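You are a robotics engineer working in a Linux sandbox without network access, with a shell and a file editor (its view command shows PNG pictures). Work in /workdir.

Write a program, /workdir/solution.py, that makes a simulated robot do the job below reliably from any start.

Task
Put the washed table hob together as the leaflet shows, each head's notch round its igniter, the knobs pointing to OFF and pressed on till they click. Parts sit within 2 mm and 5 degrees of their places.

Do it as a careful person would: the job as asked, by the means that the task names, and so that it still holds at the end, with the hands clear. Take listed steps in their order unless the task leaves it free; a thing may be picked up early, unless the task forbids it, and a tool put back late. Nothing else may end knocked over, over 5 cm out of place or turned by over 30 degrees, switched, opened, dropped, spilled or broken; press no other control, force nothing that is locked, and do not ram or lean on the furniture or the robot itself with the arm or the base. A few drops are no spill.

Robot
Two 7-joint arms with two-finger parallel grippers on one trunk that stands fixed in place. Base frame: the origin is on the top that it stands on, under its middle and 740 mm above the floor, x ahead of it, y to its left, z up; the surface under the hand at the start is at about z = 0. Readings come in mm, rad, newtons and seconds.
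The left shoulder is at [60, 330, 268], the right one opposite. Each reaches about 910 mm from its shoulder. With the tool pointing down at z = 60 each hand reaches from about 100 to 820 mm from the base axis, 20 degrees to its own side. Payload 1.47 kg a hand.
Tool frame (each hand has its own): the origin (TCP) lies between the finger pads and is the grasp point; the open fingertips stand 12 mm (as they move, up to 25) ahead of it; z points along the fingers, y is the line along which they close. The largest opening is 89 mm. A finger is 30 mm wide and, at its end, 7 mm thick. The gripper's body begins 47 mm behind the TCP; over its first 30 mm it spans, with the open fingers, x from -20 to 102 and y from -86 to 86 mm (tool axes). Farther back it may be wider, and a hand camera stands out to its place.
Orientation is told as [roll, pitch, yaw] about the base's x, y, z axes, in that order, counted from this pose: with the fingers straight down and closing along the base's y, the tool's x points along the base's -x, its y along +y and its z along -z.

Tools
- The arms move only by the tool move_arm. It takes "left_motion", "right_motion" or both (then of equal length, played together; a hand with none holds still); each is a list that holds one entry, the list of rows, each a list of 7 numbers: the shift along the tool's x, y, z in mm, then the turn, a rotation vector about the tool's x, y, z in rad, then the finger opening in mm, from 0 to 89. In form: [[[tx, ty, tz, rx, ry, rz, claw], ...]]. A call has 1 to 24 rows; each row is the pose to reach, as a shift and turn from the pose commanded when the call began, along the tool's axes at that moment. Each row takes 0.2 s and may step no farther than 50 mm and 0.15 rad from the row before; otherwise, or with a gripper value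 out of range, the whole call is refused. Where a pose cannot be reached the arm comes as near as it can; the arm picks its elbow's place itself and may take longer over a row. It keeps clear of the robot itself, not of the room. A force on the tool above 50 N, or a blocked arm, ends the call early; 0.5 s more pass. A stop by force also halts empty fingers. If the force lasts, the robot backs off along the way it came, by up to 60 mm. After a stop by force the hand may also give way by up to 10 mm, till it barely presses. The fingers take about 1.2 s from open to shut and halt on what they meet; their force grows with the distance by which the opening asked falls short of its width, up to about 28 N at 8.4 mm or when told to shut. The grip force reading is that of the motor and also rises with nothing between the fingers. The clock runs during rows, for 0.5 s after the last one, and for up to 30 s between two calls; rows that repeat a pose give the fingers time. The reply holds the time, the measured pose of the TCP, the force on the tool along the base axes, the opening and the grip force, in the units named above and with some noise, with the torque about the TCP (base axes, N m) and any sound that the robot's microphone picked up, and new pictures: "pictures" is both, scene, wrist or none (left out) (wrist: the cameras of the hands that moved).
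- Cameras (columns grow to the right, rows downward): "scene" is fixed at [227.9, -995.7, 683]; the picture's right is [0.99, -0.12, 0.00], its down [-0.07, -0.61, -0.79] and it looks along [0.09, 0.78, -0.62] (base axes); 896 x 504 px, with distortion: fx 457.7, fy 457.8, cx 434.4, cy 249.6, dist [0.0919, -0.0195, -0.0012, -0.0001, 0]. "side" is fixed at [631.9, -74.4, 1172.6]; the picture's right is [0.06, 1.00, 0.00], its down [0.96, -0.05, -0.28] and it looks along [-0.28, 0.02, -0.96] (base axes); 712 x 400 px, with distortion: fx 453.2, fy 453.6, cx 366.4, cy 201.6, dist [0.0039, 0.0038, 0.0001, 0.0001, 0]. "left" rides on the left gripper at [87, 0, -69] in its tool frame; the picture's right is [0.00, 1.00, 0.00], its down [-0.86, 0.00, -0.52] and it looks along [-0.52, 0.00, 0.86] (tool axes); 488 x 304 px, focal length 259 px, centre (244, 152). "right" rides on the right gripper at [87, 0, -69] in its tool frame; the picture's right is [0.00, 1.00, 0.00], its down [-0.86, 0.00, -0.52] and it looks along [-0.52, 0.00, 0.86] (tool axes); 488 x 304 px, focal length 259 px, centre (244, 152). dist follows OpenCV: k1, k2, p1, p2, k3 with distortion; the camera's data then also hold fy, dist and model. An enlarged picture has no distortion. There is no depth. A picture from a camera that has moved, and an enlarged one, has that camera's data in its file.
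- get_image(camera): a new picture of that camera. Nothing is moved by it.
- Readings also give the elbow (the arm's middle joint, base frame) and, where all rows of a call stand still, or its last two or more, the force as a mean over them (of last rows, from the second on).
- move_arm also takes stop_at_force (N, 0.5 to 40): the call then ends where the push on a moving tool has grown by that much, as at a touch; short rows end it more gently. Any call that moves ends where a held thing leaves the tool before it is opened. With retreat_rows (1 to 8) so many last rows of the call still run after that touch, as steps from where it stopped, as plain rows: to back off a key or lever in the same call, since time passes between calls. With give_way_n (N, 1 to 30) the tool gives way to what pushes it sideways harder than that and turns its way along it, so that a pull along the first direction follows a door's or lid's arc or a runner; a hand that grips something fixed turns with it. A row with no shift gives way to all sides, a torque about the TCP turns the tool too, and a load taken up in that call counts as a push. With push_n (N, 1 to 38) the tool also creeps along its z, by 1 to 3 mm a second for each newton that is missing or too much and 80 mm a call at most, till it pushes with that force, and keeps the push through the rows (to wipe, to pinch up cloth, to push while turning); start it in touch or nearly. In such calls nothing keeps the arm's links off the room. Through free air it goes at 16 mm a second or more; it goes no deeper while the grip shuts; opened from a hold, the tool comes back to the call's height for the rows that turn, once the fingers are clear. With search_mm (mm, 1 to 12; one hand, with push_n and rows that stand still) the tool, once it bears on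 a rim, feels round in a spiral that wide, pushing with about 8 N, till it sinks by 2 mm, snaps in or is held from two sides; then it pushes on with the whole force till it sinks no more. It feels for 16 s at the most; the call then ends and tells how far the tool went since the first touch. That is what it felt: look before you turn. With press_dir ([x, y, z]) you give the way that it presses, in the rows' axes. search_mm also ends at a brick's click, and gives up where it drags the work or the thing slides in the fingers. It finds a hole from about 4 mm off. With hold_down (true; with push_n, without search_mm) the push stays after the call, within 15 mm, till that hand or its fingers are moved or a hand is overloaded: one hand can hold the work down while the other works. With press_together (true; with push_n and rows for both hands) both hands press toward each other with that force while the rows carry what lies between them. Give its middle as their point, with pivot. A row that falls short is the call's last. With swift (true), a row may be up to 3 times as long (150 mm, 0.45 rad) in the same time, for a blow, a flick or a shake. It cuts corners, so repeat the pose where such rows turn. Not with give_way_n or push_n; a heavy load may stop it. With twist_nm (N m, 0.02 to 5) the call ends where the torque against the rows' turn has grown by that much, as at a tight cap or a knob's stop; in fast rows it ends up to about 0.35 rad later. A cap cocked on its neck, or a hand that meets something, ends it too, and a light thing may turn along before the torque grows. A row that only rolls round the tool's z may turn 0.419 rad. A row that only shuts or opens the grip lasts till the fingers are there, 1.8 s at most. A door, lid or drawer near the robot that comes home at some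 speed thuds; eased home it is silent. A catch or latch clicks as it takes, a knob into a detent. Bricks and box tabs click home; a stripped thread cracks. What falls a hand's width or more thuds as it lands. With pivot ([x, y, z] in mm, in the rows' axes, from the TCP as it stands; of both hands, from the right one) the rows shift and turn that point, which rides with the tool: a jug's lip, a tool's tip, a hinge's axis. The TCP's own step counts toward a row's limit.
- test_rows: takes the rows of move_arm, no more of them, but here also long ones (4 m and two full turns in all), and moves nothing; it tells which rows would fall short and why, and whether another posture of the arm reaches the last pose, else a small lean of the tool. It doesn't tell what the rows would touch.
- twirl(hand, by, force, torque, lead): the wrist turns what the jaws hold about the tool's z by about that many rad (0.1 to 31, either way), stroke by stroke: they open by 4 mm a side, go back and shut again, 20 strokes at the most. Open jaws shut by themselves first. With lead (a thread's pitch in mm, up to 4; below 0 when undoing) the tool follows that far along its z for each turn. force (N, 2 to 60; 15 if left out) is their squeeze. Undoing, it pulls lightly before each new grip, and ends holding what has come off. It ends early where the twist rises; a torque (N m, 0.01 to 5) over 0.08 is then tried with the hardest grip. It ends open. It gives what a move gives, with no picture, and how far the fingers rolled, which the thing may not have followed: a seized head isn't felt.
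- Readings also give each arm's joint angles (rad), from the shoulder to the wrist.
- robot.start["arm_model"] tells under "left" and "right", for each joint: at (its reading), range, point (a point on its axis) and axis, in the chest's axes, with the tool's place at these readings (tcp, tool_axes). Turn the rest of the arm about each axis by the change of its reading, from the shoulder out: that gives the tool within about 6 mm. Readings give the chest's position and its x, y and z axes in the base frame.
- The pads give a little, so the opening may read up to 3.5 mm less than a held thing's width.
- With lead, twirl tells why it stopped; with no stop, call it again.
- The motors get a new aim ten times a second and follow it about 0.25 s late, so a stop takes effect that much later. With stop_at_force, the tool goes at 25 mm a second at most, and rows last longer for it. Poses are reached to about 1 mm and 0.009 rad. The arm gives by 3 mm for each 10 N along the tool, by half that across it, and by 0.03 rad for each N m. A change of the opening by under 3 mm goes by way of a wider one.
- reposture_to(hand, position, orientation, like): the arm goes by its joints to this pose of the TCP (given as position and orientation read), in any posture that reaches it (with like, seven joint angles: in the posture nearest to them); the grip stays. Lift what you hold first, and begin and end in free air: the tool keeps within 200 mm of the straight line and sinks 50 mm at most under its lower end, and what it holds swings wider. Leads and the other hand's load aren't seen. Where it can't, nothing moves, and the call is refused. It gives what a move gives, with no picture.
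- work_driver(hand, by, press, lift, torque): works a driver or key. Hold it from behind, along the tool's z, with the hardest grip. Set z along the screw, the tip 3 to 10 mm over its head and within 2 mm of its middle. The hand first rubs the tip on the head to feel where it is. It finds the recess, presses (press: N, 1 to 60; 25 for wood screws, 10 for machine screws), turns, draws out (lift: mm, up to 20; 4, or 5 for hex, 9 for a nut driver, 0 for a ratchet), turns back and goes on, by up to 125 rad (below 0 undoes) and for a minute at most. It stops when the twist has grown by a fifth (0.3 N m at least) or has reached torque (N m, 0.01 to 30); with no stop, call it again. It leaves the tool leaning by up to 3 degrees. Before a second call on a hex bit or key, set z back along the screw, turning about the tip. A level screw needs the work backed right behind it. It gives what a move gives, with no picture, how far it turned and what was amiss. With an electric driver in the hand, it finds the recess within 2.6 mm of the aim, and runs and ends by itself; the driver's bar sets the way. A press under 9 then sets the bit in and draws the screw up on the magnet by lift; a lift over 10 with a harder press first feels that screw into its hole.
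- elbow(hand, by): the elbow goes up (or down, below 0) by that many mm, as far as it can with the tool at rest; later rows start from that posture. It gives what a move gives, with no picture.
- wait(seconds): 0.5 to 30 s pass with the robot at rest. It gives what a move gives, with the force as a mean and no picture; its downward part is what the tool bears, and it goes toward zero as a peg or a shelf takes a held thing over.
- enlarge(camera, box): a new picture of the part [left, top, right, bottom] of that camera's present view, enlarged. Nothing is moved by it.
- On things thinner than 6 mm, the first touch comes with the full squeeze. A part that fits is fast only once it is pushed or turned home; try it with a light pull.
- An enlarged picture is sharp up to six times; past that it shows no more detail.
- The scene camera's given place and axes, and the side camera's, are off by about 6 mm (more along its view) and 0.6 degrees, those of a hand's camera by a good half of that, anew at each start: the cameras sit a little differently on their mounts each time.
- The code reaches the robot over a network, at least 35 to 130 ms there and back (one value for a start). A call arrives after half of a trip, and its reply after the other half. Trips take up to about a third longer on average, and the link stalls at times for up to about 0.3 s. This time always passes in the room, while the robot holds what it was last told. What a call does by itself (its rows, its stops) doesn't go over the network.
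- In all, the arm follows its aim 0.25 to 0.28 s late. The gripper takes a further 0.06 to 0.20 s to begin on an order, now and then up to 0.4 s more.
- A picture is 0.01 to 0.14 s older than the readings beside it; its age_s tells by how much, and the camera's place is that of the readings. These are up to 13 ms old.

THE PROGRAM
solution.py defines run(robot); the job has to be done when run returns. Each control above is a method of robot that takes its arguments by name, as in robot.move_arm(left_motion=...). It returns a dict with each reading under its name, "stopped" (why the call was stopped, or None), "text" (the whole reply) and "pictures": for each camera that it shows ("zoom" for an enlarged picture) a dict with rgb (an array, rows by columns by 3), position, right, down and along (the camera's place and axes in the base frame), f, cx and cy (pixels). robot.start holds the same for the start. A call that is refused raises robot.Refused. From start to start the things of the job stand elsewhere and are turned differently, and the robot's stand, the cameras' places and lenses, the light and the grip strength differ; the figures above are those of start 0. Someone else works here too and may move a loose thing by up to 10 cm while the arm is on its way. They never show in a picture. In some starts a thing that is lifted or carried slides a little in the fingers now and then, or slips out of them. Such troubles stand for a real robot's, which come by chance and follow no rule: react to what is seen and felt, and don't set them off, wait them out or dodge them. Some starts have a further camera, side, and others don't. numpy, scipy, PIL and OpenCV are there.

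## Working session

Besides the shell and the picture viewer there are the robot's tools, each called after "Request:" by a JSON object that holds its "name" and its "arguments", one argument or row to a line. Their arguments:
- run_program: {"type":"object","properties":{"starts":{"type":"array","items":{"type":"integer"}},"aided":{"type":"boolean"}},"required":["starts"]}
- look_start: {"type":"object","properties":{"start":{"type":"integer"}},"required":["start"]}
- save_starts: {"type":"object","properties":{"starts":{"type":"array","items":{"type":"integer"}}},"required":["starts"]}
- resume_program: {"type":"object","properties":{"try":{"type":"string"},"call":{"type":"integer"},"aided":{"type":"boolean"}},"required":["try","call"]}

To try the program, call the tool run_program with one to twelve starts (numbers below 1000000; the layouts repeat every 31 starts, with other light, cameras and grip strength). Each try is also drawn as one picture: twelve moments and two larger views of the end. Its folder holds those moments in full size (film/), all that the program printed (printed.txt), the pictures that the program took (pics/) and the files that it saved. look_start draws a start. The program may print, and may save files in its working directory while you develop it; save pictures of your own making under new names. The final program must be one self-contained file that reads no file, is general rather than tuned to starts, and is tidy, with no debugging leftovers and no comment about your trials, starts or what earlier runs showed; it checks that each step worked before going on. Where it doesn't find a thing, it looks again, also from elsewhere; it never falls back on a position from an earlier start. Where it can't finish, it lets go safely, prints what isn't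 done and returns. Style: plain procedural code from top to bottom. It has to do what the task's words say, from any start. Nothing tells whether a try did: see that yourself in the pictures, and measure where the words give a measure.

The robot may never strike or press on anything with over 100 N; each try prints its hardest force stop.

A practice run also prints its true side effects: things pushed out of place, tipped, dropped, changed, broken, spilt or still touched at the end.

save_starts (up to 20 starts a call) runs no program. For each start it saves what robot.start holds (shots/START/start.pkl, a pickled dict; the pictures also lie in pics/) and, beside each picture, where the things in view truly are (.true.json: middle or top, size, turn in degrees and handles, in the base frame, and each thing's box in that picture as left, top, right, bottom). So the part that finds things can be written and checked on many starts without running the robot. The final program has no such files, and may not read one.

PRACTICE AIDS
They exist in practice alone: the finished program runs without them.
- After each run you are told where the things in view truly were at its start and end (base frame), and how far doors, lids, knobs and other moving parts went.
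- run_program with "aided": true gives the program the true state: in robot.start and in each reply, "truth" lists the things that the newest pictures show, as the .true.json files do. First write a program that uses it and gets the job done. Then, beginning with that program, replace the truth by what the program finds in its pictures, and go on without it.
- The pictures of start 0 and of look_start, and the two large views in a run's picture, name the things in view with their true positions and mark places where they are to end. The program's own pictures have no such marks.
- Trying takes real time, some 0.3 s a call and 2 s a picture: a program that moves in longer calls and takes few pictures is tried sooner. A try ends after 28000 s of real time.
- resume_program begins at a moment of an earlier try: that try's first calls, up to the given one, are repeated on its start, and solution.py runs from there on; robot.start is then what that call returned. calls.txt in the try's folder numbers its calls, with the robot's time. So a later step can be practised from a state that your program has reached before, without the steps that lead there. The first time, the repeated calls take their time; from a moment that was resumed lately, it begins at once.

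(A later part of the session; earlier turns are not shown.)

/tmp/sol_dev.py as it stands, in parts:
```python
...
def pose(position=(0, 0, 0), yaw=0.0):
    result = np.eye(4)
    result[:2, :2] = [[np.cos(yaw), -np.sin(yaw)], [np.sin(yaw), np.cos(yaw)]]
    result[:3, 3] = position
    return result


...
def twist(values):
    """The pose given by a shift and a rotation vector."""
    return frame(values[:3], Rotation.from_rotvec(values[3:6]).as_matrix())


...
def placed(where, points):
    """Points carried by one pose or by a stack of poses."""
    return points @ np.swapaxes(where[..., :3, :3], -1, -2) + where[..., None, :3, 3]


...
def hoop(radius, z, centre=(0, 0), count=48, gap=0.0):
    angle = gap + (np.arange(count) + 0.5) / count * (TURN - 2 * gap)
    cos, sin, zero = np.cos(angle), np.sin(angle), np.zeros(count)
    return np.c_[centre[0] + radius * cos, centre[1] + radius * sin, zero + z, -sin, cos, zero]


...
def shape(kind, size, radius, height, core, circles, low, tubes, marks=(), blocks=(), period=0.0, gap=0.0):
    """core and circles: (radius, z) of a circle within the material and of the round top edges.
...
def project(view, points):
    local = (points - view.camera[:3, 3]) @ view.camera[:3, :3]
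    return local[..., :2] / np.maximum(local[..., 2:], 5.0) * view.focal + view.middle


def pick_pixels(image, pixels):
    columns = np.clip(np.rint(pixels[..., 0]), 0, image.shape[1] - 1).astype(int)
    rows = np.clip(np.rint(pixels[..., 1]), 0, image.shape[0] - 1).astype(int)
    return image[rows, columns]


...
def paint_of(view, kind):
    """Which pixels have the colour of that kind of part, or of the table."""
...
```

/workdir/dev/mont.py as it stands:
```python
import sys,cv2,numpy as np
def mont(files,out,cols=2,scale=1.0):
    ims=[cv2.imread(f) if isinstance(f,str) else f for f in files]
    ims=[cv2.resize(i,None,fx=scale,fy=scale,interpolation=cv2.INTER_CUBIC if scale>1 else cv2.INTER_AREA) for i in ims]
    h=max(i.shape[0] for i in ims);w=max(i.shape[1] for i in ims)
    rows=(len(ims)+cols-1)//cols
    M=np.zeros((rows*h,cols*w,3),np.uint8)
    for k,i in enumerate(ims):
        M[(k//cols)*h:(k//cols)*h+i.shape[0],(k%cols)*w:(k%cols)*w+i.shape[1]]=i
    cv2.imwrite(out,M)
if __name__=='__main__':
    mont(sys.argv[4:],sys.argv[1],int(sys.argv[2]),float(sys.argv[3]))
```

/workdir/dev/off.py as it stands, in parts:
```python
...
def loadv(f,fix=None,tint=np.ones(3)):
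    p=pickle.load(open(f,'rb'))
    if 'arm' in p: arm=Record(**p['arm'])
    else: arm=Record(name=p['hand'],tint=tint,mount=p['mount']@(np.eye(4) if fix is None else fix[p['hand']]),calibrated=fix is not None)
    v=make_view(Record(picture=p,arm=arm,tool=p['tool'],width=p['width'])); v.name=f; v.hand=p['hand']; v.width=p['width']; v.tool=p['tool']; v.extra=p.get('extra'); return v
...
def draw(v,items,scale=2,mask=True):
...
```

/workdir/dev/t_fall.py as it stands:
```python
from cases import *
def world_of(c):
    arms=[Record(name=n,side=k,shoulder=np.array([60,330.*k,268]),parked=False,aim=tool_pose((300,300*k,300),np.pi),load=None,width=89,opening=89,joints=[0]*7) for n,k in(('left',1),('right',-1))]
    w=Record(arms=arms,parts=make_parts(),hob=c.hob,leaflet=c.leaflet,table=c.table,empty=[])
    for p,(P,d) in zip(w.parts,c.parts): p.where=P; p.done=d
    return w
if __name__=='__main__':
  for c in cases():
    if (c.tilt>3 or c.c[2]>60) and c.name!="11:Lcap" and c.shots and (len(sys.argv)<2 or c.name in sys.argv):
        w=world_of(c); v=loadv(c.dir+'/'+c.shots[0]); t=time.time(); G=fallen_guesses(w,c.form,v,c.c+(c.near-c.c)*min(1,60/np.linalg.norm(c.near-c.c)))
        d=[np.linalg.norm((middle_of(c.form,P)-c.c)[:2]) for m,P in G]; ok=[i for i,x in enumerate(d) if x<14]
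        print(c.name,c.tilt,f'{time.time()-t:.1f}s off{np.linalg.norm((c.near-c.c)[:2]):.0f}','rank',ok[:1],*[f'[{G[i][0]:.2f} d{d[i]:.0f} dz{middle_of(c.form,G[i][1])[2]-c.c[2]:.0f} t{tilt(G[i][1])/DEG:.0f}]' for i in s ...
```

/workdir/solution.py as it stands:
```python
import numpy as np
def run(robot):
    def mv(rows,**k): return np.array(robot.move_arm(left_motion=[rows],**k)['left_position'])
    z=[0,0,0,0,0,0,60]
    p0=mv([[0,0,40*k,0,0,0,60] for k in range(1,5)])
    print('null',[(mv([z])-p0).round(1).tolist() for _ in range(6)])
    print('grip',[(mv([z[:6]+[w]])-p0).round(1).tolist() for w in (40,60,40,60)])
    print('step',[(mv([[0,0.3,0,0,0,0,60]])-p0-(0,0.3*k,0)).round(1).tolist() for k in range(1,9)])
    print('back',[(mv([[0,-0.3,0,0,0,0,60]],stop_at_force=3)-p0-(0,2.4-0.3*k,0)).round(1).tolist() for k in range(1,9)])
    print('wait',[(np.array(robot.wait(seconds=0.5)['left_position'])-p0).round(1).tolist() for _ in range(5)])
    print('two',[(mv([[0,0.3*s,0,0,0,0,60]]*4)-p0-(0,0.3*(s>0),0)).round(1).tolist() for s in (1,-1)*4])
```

```bash
cd /workdir; cat src/h_plan.py; cat dev/hooks.py; cat dev/ed.py
```

```text
# ---------------------------------------------------------------- planning

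HOVER = 80.0
LIFT = 14.0
ABOVE_SEAT = 27.0
TIGHT = 5.0
LEANING = 12 * DEG


def grip(width, tips, turn, lean=0.0, shift=0.0, offset=0.0, cost=0.0):
    """A grasp: the tool's pose in the part's frame, with the fingertips' lowest corner at height tips.

    The fingers are off the part's middle by shift along their width and by offset along their closing line."""
    tool = tool_pose((shift - 12 * np.sin(lean), offset, tips + 13 * abs(np.sin(lean))), 0.0, lean)
    tool = pose(yaw=turn) @ tool @ pose((0, 0, -tip_reach(width)))
    return Record(tool=tool, width=width, opening=width + 18, cost=cost + 3 * abs(lean) + 0.3 * abs(shift))


def grips_for(form, exact):
    """The ways to hold a part; exact ones leave its marks in the camera's sight."""
    turns = np.arange(0, 360, 15) * DEG
    leans = np.array([0, -10, 10, -19, 19, -27, -36, -45]) * DEG
    if form.kind == "dish":
        return [grip(4.5, 4.5, turn, lean, offset=side * (form.radius - 1.8), cost=-6 * lean)
                for turn in turns for side in (-1, 1) for lean in leans[leans <= 0]]
    if form.kind == "support":
        return [grip(38.2, 45.5, turn) for turn in turns[::6]]
    if form.kind == "knob":
        shifts = (0,) if exact else (0, -7, 7)
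        return ([grip(11.8, 15.5, turn, 0.0, shift) for turn in turns[::12] for shift in shifts] +
                [grip(35.0, 2.5, turn, lean, shift, cost=1.5) for turn in turns for lean in leans for shift in shifts])
    if form.kind == "head":
        return [grip(2 * form.radius + 1, 9.8, turn, lean, cost=0.5 * abs(turn - np.pi) * exact)
                for turn in turns for lean in leans if not exact or abs(turn - np.pi) < 50 * DEG]
    return [grip(2 * form.radius, 2.5 if form.kind == "ring" else 6.8, turn, lean) for turn in turns for lean in leans]


def goal_of(world, part, size):
    """Where the part belongs on the hob's side of that size."""
    z, yaw = STEPS[part.form.kind]
    return world.hob @ pose((*(SPINDLES if part.form.kind == "knob" else SEATS)[size], z), yaw)


def open_goals(world, part):
    if part.form.size:
        return [goal_of(world, part, part.form.size)]
    goals = [goal_of(world, part, size) for size in SPINDLES]
    return [goal for goal in goals if not any(other.done and apart(other.where, goal) < 20 for other in world.parts)]


def hover_over(where, hold):
    """The tool's pose from which it goes along its fingers to the grasp."""
    return where @ hold.tool @ pose((0, 0, -HOVER))


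def access(arm, maps, tools, before, opening):
    """The cost of bringing the tool to each pose from the pose before it."""
    ends, cost = np.stack([tools, before]), strain(arm, tools) + 0.3 * strain(arm, before)
    return cost + sum(np.where(intrusion(heights, ends, hand_points(opening)).max(0) > 0, price, 0)
                      for heights, price in zip(maps, (np.inf, 6, 0.7, 0.7)))


def maps_round(world, part, where):
    return height_maps(world, (0, 5, 15, 27), [part] + stack_at(world, where), True)


def pick_cost(arm, maps, part, start, hold):
    """The cost of taking the part at start by that grip; what has failed before costs more."""
    tool = start @ hold.tool
    cost = hold.cost + 0.3 * arm.parked + float(access(arm, maps, tool, hover_over(start, hold), hold.opening))
    cost += 0.1 * abs(wrapped(heading(tool) - heading(arm.aim)))
    return cost + sum(2.0 for other, failed in part.failures
                      if other is arm and abs(wrapped(heading(tool) - heading(failed))) < 25 * DEG)


def plans_for(world, part, start, goal, purpose):
    """All ways to take the part from start to goal, or to a pose that looks the same; the best first."""
    at_start, at_goal = maps_round(world, part, start), maps_round(world, part, goal)
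    goals = np.array([goal @ pose(yaw=angle) for angle in np.arange(0, TURN - 0.01, part.form.period or 15 * DEG)])
    plans = []
    for arm in world.arms:
        for hold in grips_for(part.form, purpose == "seat"):
            cost = pick_cost(arm, at_start, part, start, hold)
            if np.isfinite(cost):
                tools = goals @ hold.tool
                costs = access(arm, at_goal, tools, raised(tools, ABOVE_SEAT), hold.opening - 5)
                costs += 0.1 * abs(roll_of(arm, tools) - roll_of(arm, start @ hold.tool))
                costs += 3.0 * part.stuck.count((arm.name, purpose))
                if np.isfinite(costs.min()):
                    plans.append(Record(arm=arm, grip=hold, goal=goals[costs.argmin()], purpose=purpose,
                                        cost=cost + costs.min()))
    return sorted(plans, key=lambda plan: plan.cost)


def direct_plans(world, part, start):
    plans = [plan for goal in open_goals(world, part)
             for plan in plans_for(world, part, start, goal, "seat")]
    return sorted(plans, key=lambda plan: plan.cost)


def free_spots(world, part, near):
    """Bare places among the things on the table where the part can be put down, the nearest first."""
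    spots = lattice(np.arange(130, 600, 35), span(700, 35))
    crowded = pick_pixels(height_maps(world, [part.form.radius + 45], [part])[0], (spots - MAP_CORNER) / CELL) > 0
    spots = spots[~crowded & (spots[:, 1] > world.table[0]) & (spots[:, 1] < world.table[1])]
    return [pose((x, y, 0)) for x, y in sorted(spots, key=lambda spot: np.linalg.norm(spot - near[:2, 3]))]


def relay_plans(world, part):
    """Ways to a place on the table from which the part can go to the hob in one move."""
    goals = open_goals(world, part)
    placers = [arm for arm in world.arms
               if any(np.linalg.norm(goal[:2, 3] - arm.shoulder[:2]) < 680 for goal in goals)]
    spots = [spot for spot in free_spots(world, part, part.where)
             if any(250 < np.linalg.norm(spot[:2, 3] - arm.shoulder[:2]) < 620 for arm in placers)]
    for spot in spots[:40:3]:
        for angle in np.arange(0, part.form.period or 1.0, 60 * DEG):
            onward = direct_plans(world, part, spot @ pose(yaw=angle))
            for plan in plans_for(world, part, part.where, spot @ pose(yaw=angle), "relay")[:3] if onward else ():
                plan.cost = max(plan.cost, onward[0].cost)
                yield plan


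def righting_grips(form, where):
    """Grips across the level diameter of a small part that lies on its side or back, each with the lean to let go at.

    Where no lean of the tool would tip the part onto its base, it is only moved to where there is more room."""
    x, y, z = core_of(form, where)
    tips = max(z - 8, placed(where, form.edges[:, :3])[:, 2].min() + 2, 2)
    for turn in np.arctan2(where[1, 2], where[0, 2]) + np.arange(0, 360, 15) * DEG:
        for lean, shift in lattice(np.array([-33, -28, -15, 0, 15, 27]) * DEG, [0, -7, 7] if form.kind == "knob" else [0]):
            hold = grip(2 * form.radius, tips, turn, lean, shift)
            hold.tool = between(where, pose((x, y, 0)) @ hold.tool)
            if abs(hold.tool[2, 1]) < 0.14:
                leans = np.arange(0, 85, 4) * DEG
                left = [tilt(tool_pose((0, 0, 0), 0, angle) @ np.linalg.inv(hold.tool)) for angle in leans]
                tipping = min(left) < (45 if form.kind == "knob" else 73) * DEG
                hold.cost = 0.3 * abs(shift) + (2 * min(left) if tipping else 12 + abs(lean))
                yield hold, leans[np.argmin(left)] if tipping else lean


def righting_plans(world, part):
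    """Ways to let a tumbled part go over a bare place, turned so far that it tips onto its base.

    The fingers then point across the arm, which keeps the wrist high."""
    at_start, (wide,) = maps_round(world, part, part.where), height_maps(world, [45], [part])
    spots = np.array(free_spots(world, part, part.where)[:80]).reshape(-1, 4, 4)[:, :3, 3]
    plans = []
    for hold, lean in righting_grips(part.form, part.where):
        tool = tool_pose((0, 0, 0), 0, lean)
        points = np.vstack([hand_points(89), placed(np.linalg.inv(hold.tool), part.form.edges[::4, :3])])
        tool = raised(tool, 4 - placed(tool, points)[:, 2].min())
        for arm in world.arms:
            cost = pick_cost(arm, at_start, part, part.where, hold)
            if np.isfinite(cost) and len(spots):
                bearings = np.arctan2(spots[:, 1] - arm.shoulder[1], spots[:, 0] - arm.shoulder[0])
                tools = np.array([pose(spot, bearing + roll) @ tool
                                  for spot, bearing in zip(spots, bearings) for roll in (90 * DEG, 270 * DEG)])
                costs = strain(arm, tools) + 0.002 * np.linalg.norm(tools[:, :3, 3] - part.where[:3, 3], axis=1)
                costs[intrusion(wide, tools, points) > 0] = np.inf
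                plans += [Record(arm=arm, grip=hold, goal=tools[k] @ np.linalg.inv(hold.tool), purpose="tip",
                                 cost=cost + costs[k]) for k in np.argsort(costs)[:9:4] if np.isfinite(costs[k])]
    return sorted(plans, key=lambda plan: plan.cost)


def reachable(world, part, plan):
    """Asks the robot whether the arm can follow the plan from where it is now."""
    arm, grasp, release = plan.arm, part.where @ plan.grip.tool, plan.goal @ plan.grip.tool
    if not make_room(world, arm):
        return False
    hover, above = hover_over(part.where, plan.grip), raised(release, ABOVE_SEAT)
    first = next(routes(world, arm, arm.aim, hover, plan.grip.opening, wrist_roll(arm)), None)
    second = next(routes(world, arm, raised(grasp, LIFT), above, plan.grip.width, roll_of(arm, hover),
                         part, np.linalg.inv(plan.grip.tool)), None)
    return bool(first and second) and in_reach(arm, [*thinned(first, 11), grasp, *thinned(second, 11), release])


def plan_groups(world, part):
    """Roomy plans come before tight ones, and those straight to the hob before those by way of the table."""
    if tilt(part.where) < 75 * DEG:
        direct = direct_plans(world, part, part.where)
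        yield (plan for plan in direct if plan.cost < TIGHT)
        yield (plan for plan in relay_plans(world, part) if plan.cost < TIGHT)
        yield (plan for plan in direct if plan.cost >= TIGHT)
        yield (plan for plan in relay_plans(world, part) if plan.cost >= TIGHT)
    if tilt(part.where) > LEANING and part.form.radius < 40:
        yield righting_plans(world, part)


def choose_plan(world, part):
    """The best plan that an arm can follow, or None."""
    for plans in plan_groups(world, part):
        refused = []
        for plan in plans:
            if len(refused) == 5:
                break
            if not any(plan.arm is other.arm and apart(plan.goal, other.goal) < 20
                       and abs(heading(between(plan.grip.tool, other.grip.tool))) < 20 * DEG for other in refused):
                if reachable(world, part, plan):
                    return plan
                if not refused and not plan.arm.parked and park(world, plan.arm) and reachable(world, part, plan):
                    return plan
                refused.append(plan)
    return None




# ===================== development hooks (not part of the final program) =====================
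import pickle as _pk, time as _time, traceback as _tb
_D=Record(n=0,t=0.0,log=open('log.txt','w'),ctx='',world=None,last=None,tr='',bad=0,short=[],slips=0)
def _log(*a):
    _D.log.write(f'{_D.t:6.1f} '+' '.join(str(x) for x in a)+'\n'); _D.log.flush()
def _fmt(T):
    if T is None: return 'None'
    return f'({T[0,3]:.1f},{T[1,3]:.1f},{T[2,3]:.1f} y{heading(T)/DEG:.1f} t{min(tilt(T),np.pi-tilt(T))/DEG:.1f})'
def _err(A,B):
    if A is None or B is None: return 'None'
    e=untwist(between(A,B)); return '['+' '.join(f'{x:.1f}' for x in e[:3])+' |'+' '.join(f'{x/DEG:.1f}' for x in e[3:])+']'
def _wrap(name,after=None,before=None):
    f=globals()[name]
    def g(*a,**k):
        s=before(*a,**k) if before else None
        r=f(*a,**k)
        if after: after(r,s,*a,**k)
        return r
    globals()[name]=g
def _nm(f): return (f.size[:1].upper()+f.kind)
def _readings(r,s,arm,reply):
    _D.t=reply['time_s']
    ex={k:v for k,v in reply.items() if any(w in k for w in('reach','heard','short','felt','search','block','clear'))}
    st=reply.get('stopped')
    if st and 'as much as was asked' in st: st=None
    if st or ex: _log('   !',arm.name,_fmt(arm.tool),'w',arm.width,'F',arm.force,str(st)[:110],str(ex)[:260])
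    if st and 'left the tool' in st: _D.short.append('SLIP:'+_D.ctx)
_wrap('take_readings',_readings)
def _shot(r,s,arm,*a):
    _D.n+=1; p={k:r.picture[k] for k in('rgb','f','cx','cy')}
    p.update(hand=arm.name,tool=r.tool,width=r.width,mount=arm.mount,arm=dict(name=arm.name,mount=arm.mount,tint=arm.tint,calibrated=arm.calibrated),extra=None)
    _D.last=(f's{_D.n:03d}.pkl',p); _pk.dump(p,open(_D.last[0],'wb'))
_wrap('shoot',_shot); _wrap('shoot_close',_shot)
def _tag(**k):
    _D.last[1]['extra']=k; _pk.dump(_D.last[1],open(_D.last[0],'wb'))
def _bf(r,s,*a,**k): _D.fit=r
_wrap('best_fit',_bf)
def _meas(tag):
    def h(r,s,arm,form,guess):
        _tag(tag=tag,kind=form.kind,size=form.size,guess=guess,fit=_D.fit[0],q=_D.fit[1],ok=r is not None)
        _log(' ',tag,_D.last[0],f'q{_D.fit[1]:.2f}',_fmt(r),'vs guess',_err(guess,r if r is not None else _D.fit[0]))
    return h
_wrap('measure_standing',_meas('standing')); _wrap('measure_seated',_meas('seated'))
def _held(r,s,arm,part):
    _tag(tag='held',kind=part.form.kind,size=part.form.size,guess=arm.tool@part.held,fit=_D.fit[0],q=_D.fit[1],ok=r is not None)
    d='None' if r is None else _err(np.eye(4),pose(-part.held[:3,3])@r@np.linalg.inv(part.held)@pose(part.held[:3,3]))
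    _log('  held',_D.last[0],f'q{_D.fit[1]:.2f}','w',arm.width,'slide(tool)',d)
_wrap('measure_held',_held)
_wrap('adjust',lambda r,s,world,form,arms,shots,reaches:_log('adjust',[a.name for a in arms],len(shots),f'q{r:.2f}',_fmt(world.hob),*[_err(a.mount0,a.mount) for a in arms]))
def _ma(r,s,*a): r.mount0=r.mount
_wrap('make_arm',_ma)
def _sv(r,s,world):
    _D.world=world; _log('survey',r,'hob',_fmt(world.hob),'leaflet',_fmt(world.leaflet),*[_nm(p.form)+('?' if p.where is None else f'({p.where[0,3]:.0f},{p.where[1,3]:.0f})') for p in world.parts])
_wrap('survey',_sv)
def _plan(r,s,world,part):
    if r is None: return _log(' plan None')
    T=part.where@r.grip.tool; _log(' plan',r.arm.name,'j',np.round(r.arm.joints,1).tolist(),r.purpose,f'cost{r.cost:.1f} w{r.grip.width:.0f}',_fmt(T),f'roll{roll_of(r.arm,T)/DEG:.0f}->',_fmt(r.goal@r.grip.tool),f'roll{roll_of(r.arm,r.goal@r.grip.tool)/DEG:.0f}')
    if r.purpose!='seat': _D.short.append(r.purpose+':'+_D.ctx)
_wrap('choose_plan',_plan)
def _reach(r,s,world,part,plan):
    if not r: _log('   unreachable',plan.arm.name,_fmt(part.where@plan.grip.tool),_D.tr[:200])
_wrap('reachable',_reach)
def _b(world,part): _D.ctx=_nm(part.form); _log('==',_D.ctx,_fmt(part.where)); _D.picks=0
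def _a(r,s,world,part):
    if not r or _D.picks>1: _D.short.append(f'{_D.ctx}:{_D.picks}picks'+('' if r else ':FAILED'))
_wrap('put_on_hob',_a,_b)
_wrap('descend',lambda r,s,arm,goal,stages,*a,**k:not r and len(stages)<4 and _log('   touch at',_err(goal,arm.tool),'F',arm.force))
def _pu(r,s,part,plan): _D.picks+=1; _log('  pick',r,'w',plan.arm.width,'j',np.round(plan.arm.joints,1).tolist())
_wrap('pick_up',_pu)
_wrap('lower_onto',lambda r,s,arm,part,goal:_log(f'  lowered short {r:.1f}','xy err',(arm.tool@part.held-goal)[:2,3].round(1),'F',arm.force,'w',arm.width,'j',np.round(arm.joints,1).tolist()))
def _pr(r,s,arm,force,**k): _log('  press',force,k,'moved',(arm.tool-s)[:3,3].round(1),'F',arm.force); _D.short.append('press:'+_D.ctx)
_wrap('press',_pr,lambda arm,*a,**k:arm.tool)
def _lf(r,s,world,part): _log('  look_for',r,'near',part.last_seen[:3,3].round(),_fmt2(part.where)); _D.short.append('search:'+_D.ctx)
def _fmt2(T): return 'None' if T is None else f'({T[0,3]:.1f},{T[1,3]:.1f},{T[2,3]:.1f} tilt{tilt(T)/DEG:.0f} az{np.arctan2(T[1,2],T[0,2])/DEG:.0f})'
def _ins(r,s,world,part,guess):
    _log('   inspect',_D.last[0],_fmt2(guess),'->',_fmt2(r),f'q{_D.lq:.2f}')
    if r is None or tilt(r)>LEANING: _D.short.append('insp:'+('None' if r is None else f't{tilt(r)/DEG:.0f}'))
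    _tag(tag='inspect',kind=part.form.kind,size=part.form.size,guess=guess,fit=guess if r is None else r,q=_D.lq,ok=r is not None)
_wrap('inspect',_ins); _D.lq=0
for _n in('fit_knob','fit_support','fit_round_part'): _wrap(_n,lambda r,s,*a:setattr(_D,'lq',max([x[1] for x in r],default=0)))
_wrap('fallen_sightings',lambda r,s,*a:_log('   fallen',*[f'{o.weight:.2f}{_fmt2(o.where)}' for o in r[:3]]))
_wrap('measure',lambda r,s,arm,form,guess:tilt(guess)>LEANING and _log('  lying check',_D.last[0],r is not None))
_wrap('check_others',lambda r,s,world,p:_log('  check_others',[_nm(q.form) for q in world.parts[:[x is p for x in world.parts].index(True)] if not q.done]))
_wrap('look_for',_lf)
def _rt(r,s,world,arm,goal):
    if not r and not arm.stopped: _log('   no route',arm.name,_fmt(arm.aim),_fmt(goal),_D.tr[:160]); _D.short.append('noroute:'+_D.ctx)
_wrap('follow_route',_rt)
def _wide(arm,part):
    shoot(arm); _tag(tag='wide',kind=part.form.kind,size=part.form.size,guess=arm.tool@part.held,fit=arm.tool@part.held,q=0,ok=True,hob=_D.world.hob)
def _rp(r,s,arm,goal): _log('  reposture',arm.name,r,s,np.round(arm.joints,1).tolist()); _D.short.append('repost')
_wrap('reposture',_rp,lambda arm,goal:np.round(arm.joints,1).tolist())
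def _sc(r,s,world):
    _D.nsc=getattr(_D,'nsc',0)+1; _D.sc=r
_wrap('scene_view',_sc)
_wrap('align_scene',lambda r,s,world:_log('scene shift',world.scene_shift,_D.sc.colour.shape,round(_D.sc.focal)))
def _bn(r,s,view,parts,shifts):
    if len(parts)==1 and r.min()>0.2:
        p=parts[0]; nm=f'bare{_D.nsc:03d}{_nm(p.form)}.png'; _log('   bare',nm,'hand' if hasattr(view,'arm') else 'scene',f'{r.min():.2f}',_fmt(p.where))
        im=np.clip(view.colour*(0.6+0.4*view.free[...,None]),0,255).astype('u1')[:,:,::-1].copy()
        for q in project(view,placed(p.where,hoop(*p.form.core,count=12)[:,:3])): cv2.circle(im,tuple(int(x) for x in q.round()),1,(0,255,0),-1)
        cv2.imwrite(nm,im)
        if r.min()>0.38: _D.short.append('gone:'+_nm(p.form))
_wrap('bareness',_bn)
def _le(r,s,arm):
    if s[0]!=_D.t: _log('   elbow',arm.name,f'{_D.t-s[0]:.1f}s',s[2],np.round(arm.joints,1).tolist(),'z',s[3],arm.elbow[2],'tool',_err(s[1],arm.tool))
_wrap('lift_elbow',_le,lambda arm:(_D.t,arm.tool,np.round(arm.joints,1).tolist(),arm.elbow[2]))
def _ce(r,s,arm,part,goal): _log(f'  lowered short 0.0','xy err',(arm.tool@part.held-goal)[:2,3].round(2),'F',arm.force,f'centred {_D.t-s:.1f}s',bool(arm.stopped))
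_wrap('centre',_ce,lambda *a:_D.t)
_run=run
def run(robot):
    tr=robot.test_rows
    class R:
        def __getattr__(s,k): return getattr(robot,k)
        def test_rows(s,**k):
            r=tr(**k); _D.tr=r['text']; _D.bad+='every row is in' not in _D.tr
            if _D.bad>120: raise RuntimeError('too many refusals')
            return r
    try: _run(R())
    except Exception: _log(_tb.format_exc()); print(_tb.format_exc()[-700:])
    print(*_D.short[:90],'refusals',_D.bad); _log('END',*_D.short)
def sub(f,a,b,n=1):
    s=open(f).read(); assert s.count(a)>=1,(f,a); open(f,'w').write(s.replace(a,b) if n==0 else s.replace(a,b,n))
def cut(f,a,b,new):
    s=open(f).read(); i=s.index(a); j=len(s) if b is None else s.index(b,i); open(f,'w').write(s[:i]+new+s[j:])
A,B,C,D,E_,F,G,H,I=[f'/workdir/src/{n}.py' for n in 'a_geometry b_shapes c_vision d_finding e_arms f_room g_survey h_plan i_steps'.split()]
HK='/workdir/dev/hooks.py'
```

```bash
cd /workdir; cat dev/lg.sh; dev/lg.sh 027_start153 Ldish | cut -c1-330; dev/lg.sh 027_start153 Sdish | cut -c1-330
```

```text
#!/bin/bash
# lg.sh run_start part
awk -v a="$2" '/^ *[0-9.]+ == /{p=($3==a)} p' /workdir/runs/$1/log.txt | sed "${3:-s/ j \[[^]]*\]//}; s/ vs guess//" | cut -c1-${4:-150}
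 107.1 == Ldish (284.9,172.6,-0.0 y0.0 t0.0)
 127.8  plan left seat cost1.2 w4 (300.2,229.8,28.7 y165.0 t0.0) roll188-> (392.5,36.4,90.7 y150.1 t0.0) roll191
 135.5    ! left (300.9,228.7,108.4 y165.1 t0.1) w 21.9 F [-0.1  0.8  0.5] None {'left hand out of reach, approached as far as the arm can': 'row 1'}
 135.5    elbow left 1.2s [-0.3, -0.7, 0.7, 2.9, 0.6, 0.9, -0.3] [0.1, -0.6, 0.3, 2.9, 0.3, 0.8, -0.1] z 514.7 537.0 tool [0.6 -0.2 0.0 |-0.1 0.0 0.0]
 135.5   standing s035.pkl q0.89 (284.7,171.5,0.0 y0.0 t0.0) [-0.2 -1.1 0.0 |-0.0 0.0 0.0]
 143.7   pick True w 4.5
 147.1   held s037.pkl q0.83 w 4.5 slide(tool) [-0.6 -0.9 -0.0 |0.4 -0.2 0.0]
 152.0   lowered short 2.0 xy err [ 1.2 -0.4] F [-1.5  0.3  0.7] w 4.5
 154.4   lowered short 0.0 xy err [-0.6   0.09] F [-0.3  0.3  0. ] centred 2.4s False
 158.1   seated s038.pkl q0.81 (362.5,-14.5,62.0 y-14.8 t0.0) [-0.5 0.2 -0.0 |-0.0 0.0 0.2]
 158.1 == Sdish (187.6,-368.3,-0.0 y-0.0 t0.0)
 168.5  plan right seat cost4.0 w4 (232.1,-345.0,30.6 y120.0 t10.0) roll135-> (365.2,-141.7,92.6 y-179.9 t10.0) roll152
 173.4   standing s039.pkl q0.90 (186.6,-367.6,0.0 y-1.7 t0.0) [-1.0 0.7 0.0 |-0.0 0.0 -1.7]
 178.4    ! right (232.2,-345.6,41.1 y120.1 t10.0) w 22.7 F [-0.8 -0.3  0.3] None {'right hand out of reach, approached as far as the arm can': "row 3
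 179.2    ! right (232.5,-345.8,41.3 y120.1 t10.0) w 22.7 F [ 0.1  0.3 -0.7] None {'right hand out of reach, approached as far as the arm can': "row 1
 182.8   pick False w 22.9
 182.8  plan right seat cost3.8 w4 (201.7,-415.5,30.6 y-165.0 t10.0) roll217-> (400.2,-225.8,92.6 y-134.9 t10.0) roll205
 187.3   standing s041.pkl q0.89 (180.6,-372.2,-0.0 y-1.7 t0.0) [-6.0 -4.6 -0.0 |0.0 -0.0 -1.7]
 187.3  plan right seat cost3.8 w4 (195.6,-420.2,30.6 y-165.0 t10.0) roll219-> (400.2,-225.8,92.6 y-134.9 t10.0) roll205
 190.6   standing s042.pkl q0.90 (180.7,-372.2,0.0 y-1.2 t0.0) [0.1 0.0 0.0 |-0.0 -0.0 -1.2]
 199.2   pick True w 5.2
 203.4   held s044.pkl q0.84 w 5.2 slide(tool) [0.8 2.2 -0.2 |-2.4 0.7 0.4]
 208.1   lowered short 1.9 xy err [0.8 0.1] F [0.2 0.6 0. ] w 5.2
 209.2   lowered short 0.0 xy err [0.65 0.34] F [ 0.7 -0.5  0.2] centred 1.1s True
 212.9   seated s045.pkl q0.83 (362.1,-192.2,62.0 y30.4 t0.0) [-1.1 0.2 -0.0 |-0.0 -0.0 0.3]
```

```bash
cd /workdir; dev/lg.sh 027_start153 Shead | cut -c1-260; cat dev/off.py
```

```text
 249.3 == Shead (604.5,269.8,-0.0 y-108.7 t0.0)
 259.1  plan left seat cost2.1 w45 (604.5,269.8,32.9 y101.3 t0.0) roll108-> (363.1,-191.9,95.9 y30.1 t0.0) roll90
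 267.8   standing s050.pkl q0.74 (604.6,269.7,0.0 y-108.1 t0.0) [0.1 0.2 0.0 |0.0 0.0 0.5]
 276.9   pick True w 44.9
 279.5    ! left (552.8,117.8,84.3 y79.5 t0.5) w 0.0 F [-1.2 -2.8 -1.8] stopped in row 10 (left hand): the held thing left the tool; the commanded pos
 307.5    ! left (59.2,638.5,360.4 y-89.6 t0.1) w 88.3 F [ 0.3 -0.2 -0.6] None {'left hand out of reach, approached as far as the arm can': 'row 1'}
 307.5    elbow left 1.9s [0.0, -1.2, -0.7, 2.1, -0.8, 2.0, 0.9] [-1.1, -0.6, -0.3, 2.2, -0.2, 1.6, 0.2] z 412.8 538.6 tool [0.2 0.7 0.2 |0.2 -0.1 -0.
 322.3    ! right (579.8,141.9,256.1 y-139.8 t15.3) w 88.8 F [-0.5  0.2 -0.4] None {'right hand out of reach, approached as far as the arm can': 'row 
 322.3    elbow right 1.2s [0.3, 0.7, 0.8, 1.2, -0.6, 1.2, 0.3] [0.5, 0.6, 0.4, 1.2, -0.3, 1.1, 0.2] z 456.7 473.1 tool [0.1 0.1 -0.2 |0.0 -0.0 -0.0]
 322.3    fallen 0.80(459.3,-24.7,75.6 tilt56 az-180)
 322.3    fallen 1.15(481.3,10.8,20.7 tilt83 az176) 0.94(446.6,-7.3,25.1 tilt100 az13) 0.91(695.5,184.5,25.4 tilt102 az-72)
 322.3    fallen 1.15(462.5,10.6,75.6 tilt56 az-180) 1.14(402.0,53.3,91.1 tilt130 az61) 1.12(436.2,12.9,91.0 tilt127 az9)
 322.3    fallen 1.17(450.9,23.3,71.3 tilt44 az-167) 1.13(465.0,-14.8,75.6 tilt56 az-180) 1.06(408.5,51.9,91.1 tilt130 az61)
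 369.4    inspect s057.pkl (450.9,23.3,71.3 tilt44 az-167) -> None q0.49
 380.9    inspect s059.pkl (402.0,53.3,91.1 tilt130 az61) -> None q0.28
 395.9    ! left (59.5,639.3,359.3 y-89.8 t0.4) w 88.3 F [ 0.5  0.3 -0.2] None {'left hand out of reach, approached as far as the arm can': 'row 1'}
 395.9    elbow left 1.5s [-0.6, -0.8, -0.6, 2.2, -0.4, 1.7, 0.5] [-1.3, -0.6, -0.2, 2.2, -0.1, 1.5, 0.1] z 508.0 543.3 tool [0.3 0.7 -0.1 |0.0 -0.0 0
 408.9    inspect s061.pkl (465.0,-14.8,75.6 tilt56 az-180) -> None q0.45
 437.3    inspect s063.pkl (481.3,10.8,20.7 tilt83 az176) -> None q0.40
 448.9    inspect s065.pkl (432.7,1.7,90.5 tilt140 az-4) -> None q0.45
 460.8    inspect s067.pkl (421.8,74.3,72.4 tilt47 az-115) -> None q0.46
 479.5    fallen
 479.5    fallen 1.48(572.8,198.1,4.7 tilt32 az120) 1.09(582.3,222.1,12.1 tilt52 az-147) 0.98(555.9,218.5,6.3 tilt37 az-50)
 479.5    fallen 0.93(167.7,580.3,13.0 tilt55 az-95) 0.82(-1.9,578.1,18.1 tilt72 az-87)
 516.6    inspect s072.pkl (572.8,198.1,4.7 tilt32 az120) -> (574.3,196.4,8.5 tilt41 az120) q0.67
 516.6   look_for True near [553. 118.  51.] (574.3,196.4,8.5 tilt41 az120)
 516.6    unreachable left (562.8,217.6,33.7 y99.7 t49.9) left hand would fall short: row 18, 19, 20, 21, 22 (row 18: joint 1 at its end (1 is at the 
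 533.0   reposture left True [1.0, 0.6, -2.8, 2.2, 0.2, 1.6, -0.3] [-1.5, -0.6, -0.0, 2.2, -0.0, 1.5, 0.0]
 533.0  plan left seat cost3.1 w45 (562.8,217.6,33.7 y99.7 t49.9) roll91-> (364.8,-190.9,97.8 y30.1 t10.0) roll86
 542.8    ! left (538.3,272.6,82.4 y99.7 t49.7) w 62.4 F [-0.7  0.3  0.6] None {'left hand out of reach, approached as far as the arm can': 'row 1'}
 542.8    elbow left 1.8s [1.8, -0.7, -1.9, 2.4, 0.6, 0.3, -2.4] [2.7, -0.3, -2.9, 2.3, 1.3, 0.8, -2.8] z 480.8 538.6 tool [0.5 0.1 -0.2 |0.2 -0.0 -0.
 542.8   lying check s073.pkl True
 548.9    touch at [-0.2 -0.7 -1.0 |-0.2 -0.3 -0.1] F [0.2 0.4 0.4]
 552.4   pick True w 44.6
 552.4    no route left (563.2,218.5,61.4 y99.7 t49.9) (364.8,-190.9,124.8 y30.1 t10.0) left hand would fall short: row 13, 14 (row 13: joint 1 at its
 565.1    ! left (542.8,198.5,250.9 y170.1 t30.7) w 88.3 F [ 1.1 -0.6  0. ] None {'left hand out of reach, approached as far as the arm can': 'row 1'}
 565.1    elbow left 1.3s [2.2, 0.5, -2.0, 2.4, 0.8, 0.6, -0.5] [2.6, 0.3, -2.3, 2.4, 0.4, 0.4, -0.2] z 533.9 559.3 tool [0.2 -0.2 -0.7 |-0.1 -0.0 0.1
 572.4    inspect s077.pkl (578.0,212.0,0.0 tilt0 az-126) -> (578.2,198.5,5.9 tilt33 az92) q0.73
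 572.4   look_for True near [575. 195.  10.] (578.2,198.5,5.9 tilt33 az92)
 572.4  plan left relay cost4.4 w45 (578.9,216.2,35.9 y127.7 t26.2) roll128-> (586.0,281.7,34.8 y-120.0 t10.0) roll241
 583.1    ! left (587.0,250.6,107.0 y127.8 t26.3) w 62.5 F [ 0.5  0.6 -0.2] None {'left hand out of reach, approached as far as the arm can': 'row 1'}
 583.1    elbow left 1.6s [2.1, -1.0, -1.9, 1.9, -0.6, 1.0, -0.5] [2.6, -0.5, -2.6, 1.9, 0.2, 1.0, -1.0] z 418.7 502.8 tool [0.0 -0.6 -0.9 |-0.1 -0.1 
 583.1   lying check s078.pkl True
 591.7   pick True w 44.9
 596.1   held s080.pkl q0.87 w 44.9 slide(tool) [1.5 -0.7 -0.3 |0.7 0.8 0.2]
 601.5   lowered short 1.8 xy err [0.2 1.4] F [-0.1  1.2  0.8] w 44.9
 605.3   standing s081.pkl q0.76 (584.0,279.4,0.0 y-0.9 t0.0) [-1.0 -0.6 0.0 |0.0 -0.0 -0.9]
 605.3    unreachable left (582.0,279.4,34.8 y179.1 t10.0) left hand would fall short: row 19, 20, 21, 22, 23 (row 19: joint 1 at its end (1 is at the
 619.2   reposture left True [1.0, 0.6, -2.8, 2.2, 0.2, 1.6, -0.2] [-1.5, -0.6, -0.0, 2.2, -0.0, 1.5, 0.0]
 619.2  plan left seat cost4.5 w45 (582.0,279.4,34.8 y179.1 t10.0) roll185-> (365.1,-191.9,97.8 y0.1 t10.0) roll56
 627.5   standing s082.pkl q0.70 (584.0,279.2,-0.0 y-0.7 t0.0) [0.1 -0.2 -0.0 |0.0 -0.0 0.2]
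 636.7   pick True w 44.9
 643.6   held s084.pkl q0.76 w 44.9 slide(tool) [-0.2 0.4 -0.0 |0.9 0.3 -3.8]
 649.1   lowered short 0.2 xy err [ 0.6 -0.3] F [-0.9 -0.2  0.4] w 44.9
 652.0   lowered short 0.0 xy err [ 0.82 -0.25] F [-0.5 -0.1  1.1] centred 2.9s True
 655.8   seated s085.pkl q0.78 (363.5,-191.9,63.0 y-178.7 t0.0) [-0.3 0.1 -0.0 |0.0 -0.0 1.3]
 670.7    ! left (60.4,641.5,359.5 y-90.0 t0.2) w 62.7 F [ 1.1 -0.1 -0.3] None {'left hand out of reach, approached as far as the arm can': 'row 1'}
 670.7    elbow left 1.1s [-2.8, 1.4, 2.5, 2.0, -0.9, 2.2, 1.1] [-3.0, 1.2, 2.4, 2.1, -0.8, 2.0, 1.0] z 361.0 402.3 tool [-0.2 0.8 0.0 |0.1 -0.0 0.1]
 674.6   reposture left True [-3.0, 1.2, 2.4, 2.1, -0.8, 2.0, 1.0] [-1.5, -0.6, -0.0, 2.2, -0.0, 1.5, 0.0]
 683.6   seated s086.pkl q0.84 (363.4,-14.6,63.0 y-179.5 t0.0) [0.1 -0.2 0.0 |0.0 -0.0 0.8]
 683.6   check_others []
import sys,glob,pickle,json,time
sys.path.insert(0,'/workdir/dev')
from mont import mont
src=''.join(open(f).read() for f in sorted(glob.glob('/workdir/src/[a-z]_*.py')))
exec(compile(src,'core','exec'))
def loadv(f,fix=None,tint=np.ones(3)):
    p=pickle.load(open(f,'rb'))
    if 'arm' in p: arm=Record(**p['arm'])
    else: arm=Record(name=p['hand'],tint=tint,mount=p['mount']@(np.eye(4) if fix is None else fix[p['hand']]),calibrated=fix is not None)
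    v=make_view(Record(picture=p,arm=arm,tool=p['tool'],width=p['width'])); v.name=f; v.hand=p['hand']; v.width=p['width']; v.tool=p['tool']; v.extra=p.get('extra'); return v
def truth(s):
    T={}
    for f in glob.glob(f'/workdir/shots/{s}/pics/000_*.true.json'):
        for t in json.load(open(f))['things']:
            n=t['name'].split(); kind=n[-1]; size=n[0] if n[0] in('large','small') else ''
            y=t['yaw']*DEG+{'head':-90*DEG,'knob':90*DEG}.get(kind,0); P=pose((*t['centre'][:2],0),y)
            if kind=='body': P=P@pose((0,-11,0)); kind='hob'
            T[(kind,size,tuple(t['centre']))]=P
    return [(k[0],k[1],P) for k,P in T.items()]
FORMS=[f(s) for f in(dish_shape,head_shape,ring_shape,cap_shape,support_shape) for s in('large','small')]+[knob_shape()]
def form(kind,size=''): return [f for f in FORMS if f.kind==kind and f.size==size][0]
def draw(v,items,scale=2,mask=True):
    im=cv2.resize(np.clip(v.colour,0,255).astype('u1')[:,:,::-1],None,fx=scale,fy=scale,interpolation=cv2.INTER_CUBIC)
    if mask:
        cs,_=cv2.findContours(cv2.resize(v.free,None,fx=scale,fy=scale,interpolation=cv2.INTER_NEAREST),cv2.RETR_LIST,cv2.CHAIN_APPROX_NONE); cv2.drawContours(im,cs,-1,(255,0,255),1)
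    for f,P in items:
        E=edges_in_sight(f,P,v)
        for q in project(v,placed(P,E[:,:3])):
            if abs(q).max()<3000: cv2.circle(im,tuple(np.round(((q+.5)*scale-.5)*4).astype(int)),4,(0,255,0),-1,cv2.LINE_AA,2)
    return im
FIX0={h:twist(np.r_[c[:3],np.array(c[3:])/200]) for h,c in dict(left=(-1.03,2.25,-5.22,-0.5,0.96,0.66),right=(-1.55,-2.51,-0.43,0.93,-0.45,-1.51)).items()}
```

```bash
cd /workdir; ls -t dev | head -50; grep -l fallen_sightings dev/*.py; grep -c "fallen" runs/*/log.txt | grep -v ":0"
```

```text
b.png
hooks.py
elb2.py
t_elb.py
elb.py
errs2.py
errs.py
t_leaf2.py
t_leaf.py
hand.png
t_hand.py
scenes.png
t_scene2.py
t_scene.py
probe_cover.py
t_cover.py
t_guard.py
pr.py
t_fall7.py
fall6.pkl
log.txt
t_fall6.py
t_fall5.py
t_fall4.py
t_fall3.py
t_state.py
drop2.py
t_knob.py
t_lie.py
off.py
t_face.py
t_fall.py
t_fall2.py
t_und.py
cases.py
lg.sh
drop.py
t_re3.py
t_slips.py
t_re2.py
t_plan.py
t_heldy.py
t_dbg.py
t_bias.py
ed.py
t_re.py
t_col.py
t_headfit.py
t_n.py
t_show.py
dev/hooks.py
dev/t_fall3.py
dev/t_fall4.py
dev/t_fall6.py
dev/t_state.py
runs/017_start0/log.txt:26
runs/017_start11/log.txt:45
runs/017_start19/log.txt:16
runs/017_start2/log.txt:22
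runs/018_start0/log.txt:12
runs/018_start11/log.txt:26
runs/018_start24/log.txt:4
runs/018_start9/log.txt:8
runs/023_start67/log.txt:7
runs/027_start153/log.txt:7
```

```bash
cd /workdir/dev; cat t_state.py; echo; cat t_fall6.py; cat mont.py; cat > t_p153.py <<'E'
from off import *
ims=[]
for k in range(51,56):
    try: v=loadv(f'/workdir/runs/027_start153/s{k:03d}.pkl')
    except Exception as e: continue
    red,green,blue=cv2.split(v.smooth); hue=(blue-red)/(blue+red+10)
    wood=green[(abs(hue+0.28)<0.08)&(green>0.65*red)&(v.free>0)]
    light=green/np.percentile(wood if wood.size>0.15*green.size else np.minimum(green,150),65)
    P=pose((574.3,196.4,8.5))@twist([0,0,0,-np.sin(120*DEG)*41*DEG,np.cos(120*DEG)*41*DEG,0])
    px=project(v,placed(P,hoop(17,13.7,count=14)[:,:3]))
    print(k,v.colour.shape,'light',pick_pixels(light,px).round(2),'hue',pick_pixels(hue,px).round(2))
    im=draw(v,[],1); ims+= [im, cv2.cvtColor((paint_of(v,'head')*255).astype('u1'),cv2.COLOR_GRAY2BGR)]
ims=[i for i in ims if i.shape[0]==304]
cv2.imwrite('b.png',np.vstack([np.hstack(ims[i:i+4]) for i in range(0,len(ims)-3,4)]))
E
python3 t_p153.py
```

```text
from t_fall import *
import re
def world_from(run,upto):
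    """rebuild the world as it was when part number upto was being worked on"""
    L=open(run+'/log.txt').read(); s=re.search(r'survey True hob \(([^ ]+) y([-\d.]+).*?leaflet \(([^ ]+) y([-\d.]+) t[\d.]+\) (.*)',L)
    P=lambda a,y:pose([float(x) for x in a.split(',')],float(y)*DEG)
    c=Record(hob=P(s[1],s[2]),leaflet=P(s[3],s[4]),table=None,parts=[])
    w=world_of(c); xy=re.findall(r'\(([-\d]+),([-\d]+)\)',s[5])
    for p,(x,y) in zip(w.parts,xy): p.where=pose((float(x),float(y),0))
    ys=[p.where[1,3] for p in w.parts]; w.table=(min(ys),max(ys))
    for p in w.parts[:upto]: p.where=open_goals(w,p)[-1]; p.done=True
    w.parts[upto].where=None
    return w,w.parts[upto]
if __name__=='__main__':
    w,p=world_from('../runs/017_start19',11); p.where=pose((464.9,125.5,0),-3*DEG)
    maps=maps_round(w,p,p.where); R=[]
    for h in grips_for(p.form,False):
        T=p.where@h.tool; pts=hand_points(h.opening); P=placed(T,pts); d=pick_pixels(maps[0],(P[:,:2]-MAP_CORNER)/CELL)-P[:,2]
        R.append((d.max(),round(heading(T)/DEG),round(180-tilt(T)/DEG),h.width,pts[d.argmax()].round(),P[d.argmax()].round(),[round(float(strain(a,T)),1) for a in w.arms]))
    for r in sorted(R,key=lambda r:r[0])[:10]: print(r)
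    w,p=world_from('../runs/017_start2',2)
    for f in range(51,55):
        print([f'{o.weight:.2f} {o.where[:3,3].round()} t{tilt(o.where)/DEG:.0f}' for o in fallen_sightings(w,p.form,loadv(f'../runs/017_start2/s0{f}.pkl'))[:3]])

from t_state import *
import solution as S_
CS=[]
w,p=world_from('../runs/018_start11',11); CS.append(('wedged',w,p.form,[f'../runs/018_start11/s{f}.pkl' for f in range(159,163)],np.array([551,226,21.])))
w,p=world_from('../runs/017_start2',2); CS.append(('edge head',w,p.form,[f'../runs/017_start2/s0{f}.pkl' for f in range(51,55)],np.array([480,-230,28.])))
for c in cases():
    if (c.tilt>3 or c.c[2]>60) and c.shots: CS.append((f'{c.name} t{c.tilt} z{c.c[2]:.0f}',world_of(c),c.form,[c.dir+'/'+f for f in c.shots],c.c))
out=[]
for name,w,F,shots,c in CS:
    V=[loadv(f) for f in shots]; P=[cv2.dilate(unexplained(w,v,F.kind)[1],np.ones((3,3),np.uint8)) for v in V]; L=[]
    for k,v in enumerate(V):
        for o in fallen_sightings(w,F,v):
            pts=placed(o.where,hoop(*F.core,count=14)[:,:3]); cols=[]
            for u,pp in zip(V,P):
                px=project(u,pts); s=pick_pixels(u.free,px); cols.append((pick_pixels(pp,px)*s).sum()/s.sum() if s.sum()>7 else np.nan)
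            L.append((k,o.merit,o.where,middle_of(F,o.where),cols))
    out.append((name,F.radius,c,L))
pickle.dump(out,open('fall6.pkl','wb'))
import sys,cv2,numpy as np
def mont(files,out,cols=2,scale=1.0):
    ims=[cv2.imread(f) if isinstance(f,str) else f for f in files]
    ims=[cv2.resize(i,None,fx=scale,fy=scale,interpolation=cv2.INTER_CUBIC if scale>1 else cv2.INTER_AREA) for i in ims]
    h=max(i.shape[0] for i in ims);w=max(i.shape[1] for i in ims)
    rows=(len(ims)+cols-1)//cols
    M=np.zeros((rows*h,cols*w,3),np.uint8)
    for k,i in enumerate(ims):
        M[(k//cols)*h:(k//cols)*h+i.shape[0],(k%cols)*w:(k%cols)*w+i.shape[1]]=i
    cv2.imwrite(out,M)
if __name__=='__main__':
    mont(sys.argv[4:],sys.argv[1],int(sys.argv[2]),float(sys.argv[3]))
51 (304, 488, 3) light [1.06 1.08 1.12 1.1  1.1  1.11 1.12 1.14 1.13 1.11 1.05 0.33 0.68 0.94] hue [-0.27 -0.27 -0.27 -0.28 -0.28 -0.28 -0.29 -0.28 -0.29 -0.28 -0.27 -0.27
 -0.07 -0.26]
52 (304, 488, 3) light [0.45 0.47 0.41 0.08 0.1  0.19 0.38 0.44 0.29 0.55 0.72 0.61 0.5  0.52] hue [-0.3  -0.28 -0.29 -0.44 -0.29 -0.36 -0.31 -0.28 -0.28 -0.22 -0.17 -0.19
 -0.26 -0.28]
53 (304, 488, 3) light [0.4  0.37 0.39 0.18 0.26 0.36 0.43 0.45 0.28 0.59 0.59 0.48 0.37 0.36] hue [-0.29 -0.29 -0.24 -0.26 -0.22 -0.26 -0.25 -0.27 -0.31 -0.15 -0.17 -0.2
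 -0.26 -0.29]
54 (304, 488, 3) light [0.5  0.5  0.46 0.41 0.11 0.16 0.46 0.51 0.37 0.5  0.63 0.62 0.52 0.49] hue [-0.27 -0.28 -0.3  -0.27 -0.4  -0.34 -0.23 -0.24 -0.23 -0.24 -0.22 -0.2
 -0.22 -0.27]
55 (304, 488, 3) light [0.54 0.55 0.54 0.43 0.18 0.17 0.44 0.57 0.29 0.55 0.78 0.65 0.56 0.52] hue [-0.23 -0.25 -0.25 -0.24 -0.17 -0.22 -0.22 -0.23 -0.28 -0.2  -0.14 -0.16
 -0.19 -0.23]
```

View /workdir/dev/b.png

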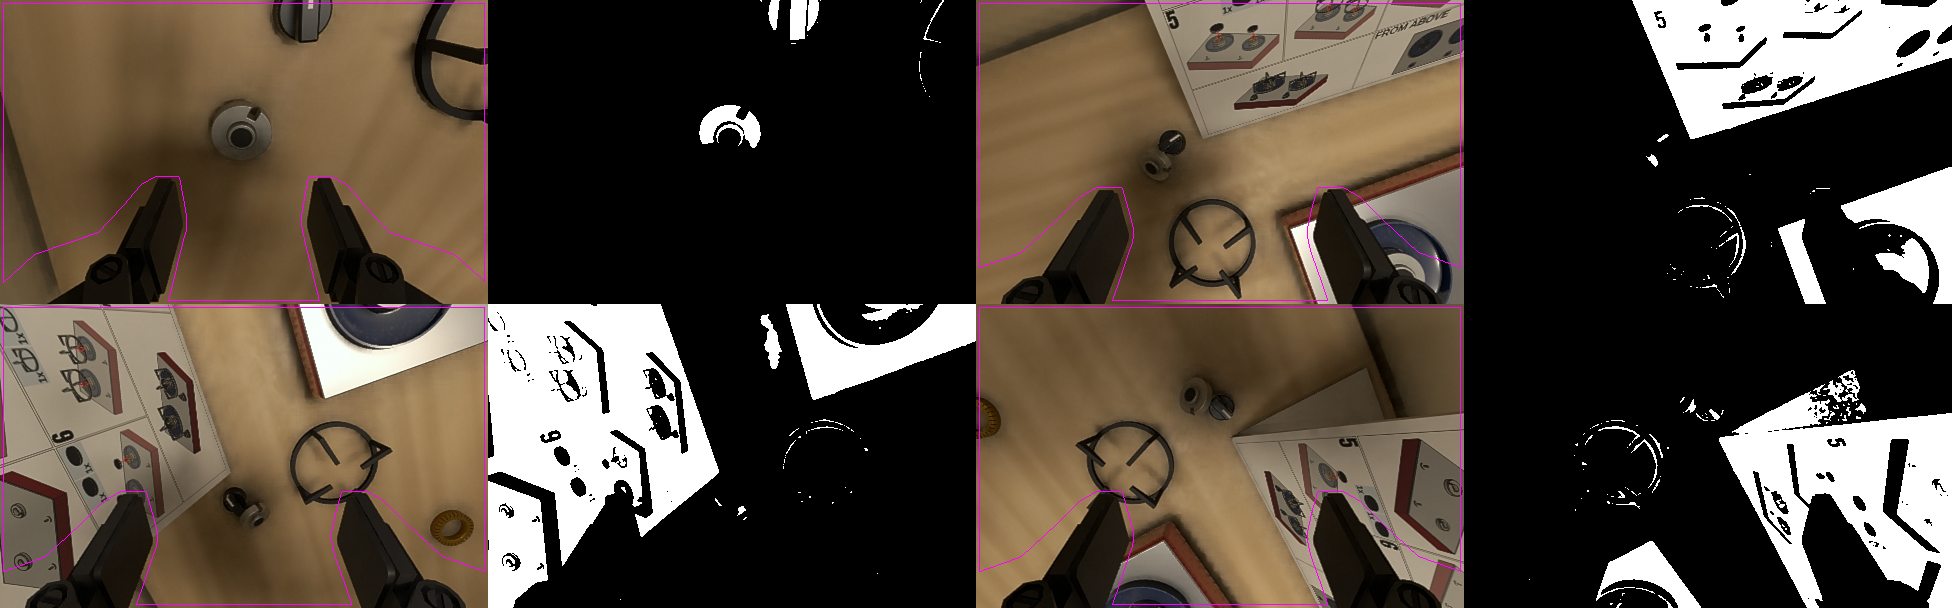

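```bash
cd /workdir/dev; cat > t_p153.py <<'E'
from off import *
ims=[]
for f in [f'027_start153/s{k:03d}' for k in range(52,56)]+[f'017_start2/s0{k}' for k in (51,52)]:
    v=loadv(f'/workdir/runs/{f}.pkl')
    red,green,blue=cv2.split(v.smooth); hue=(blue-red)/(blue+red+10)
    wood=green[(abs(hue+0.28)<0.08)&(green>0.65*red)&(v.free>0)]
    light=green/np.percentile(wood if wood.size>0.15*green.size else np.minimum(green,150),65)
    m=(hue>-0.22)&(light>0.55)
    m2=(hue>-0.27)&(light>0.3)&(light<0.55)
    im=draw(v,[],1); ims+= [im, np.dstack([m*255,(m|m2)*255,m*255]).astype('u1'), cv2.cvtColor(np.clip((hue+0.4)*850,0,255).astype('u1'),cv2.COLOR_GRAY2BGR)]
mont(ims,'b.png',6,0.66)
E
python3 t_p153.py
```

```text
(no output)
```

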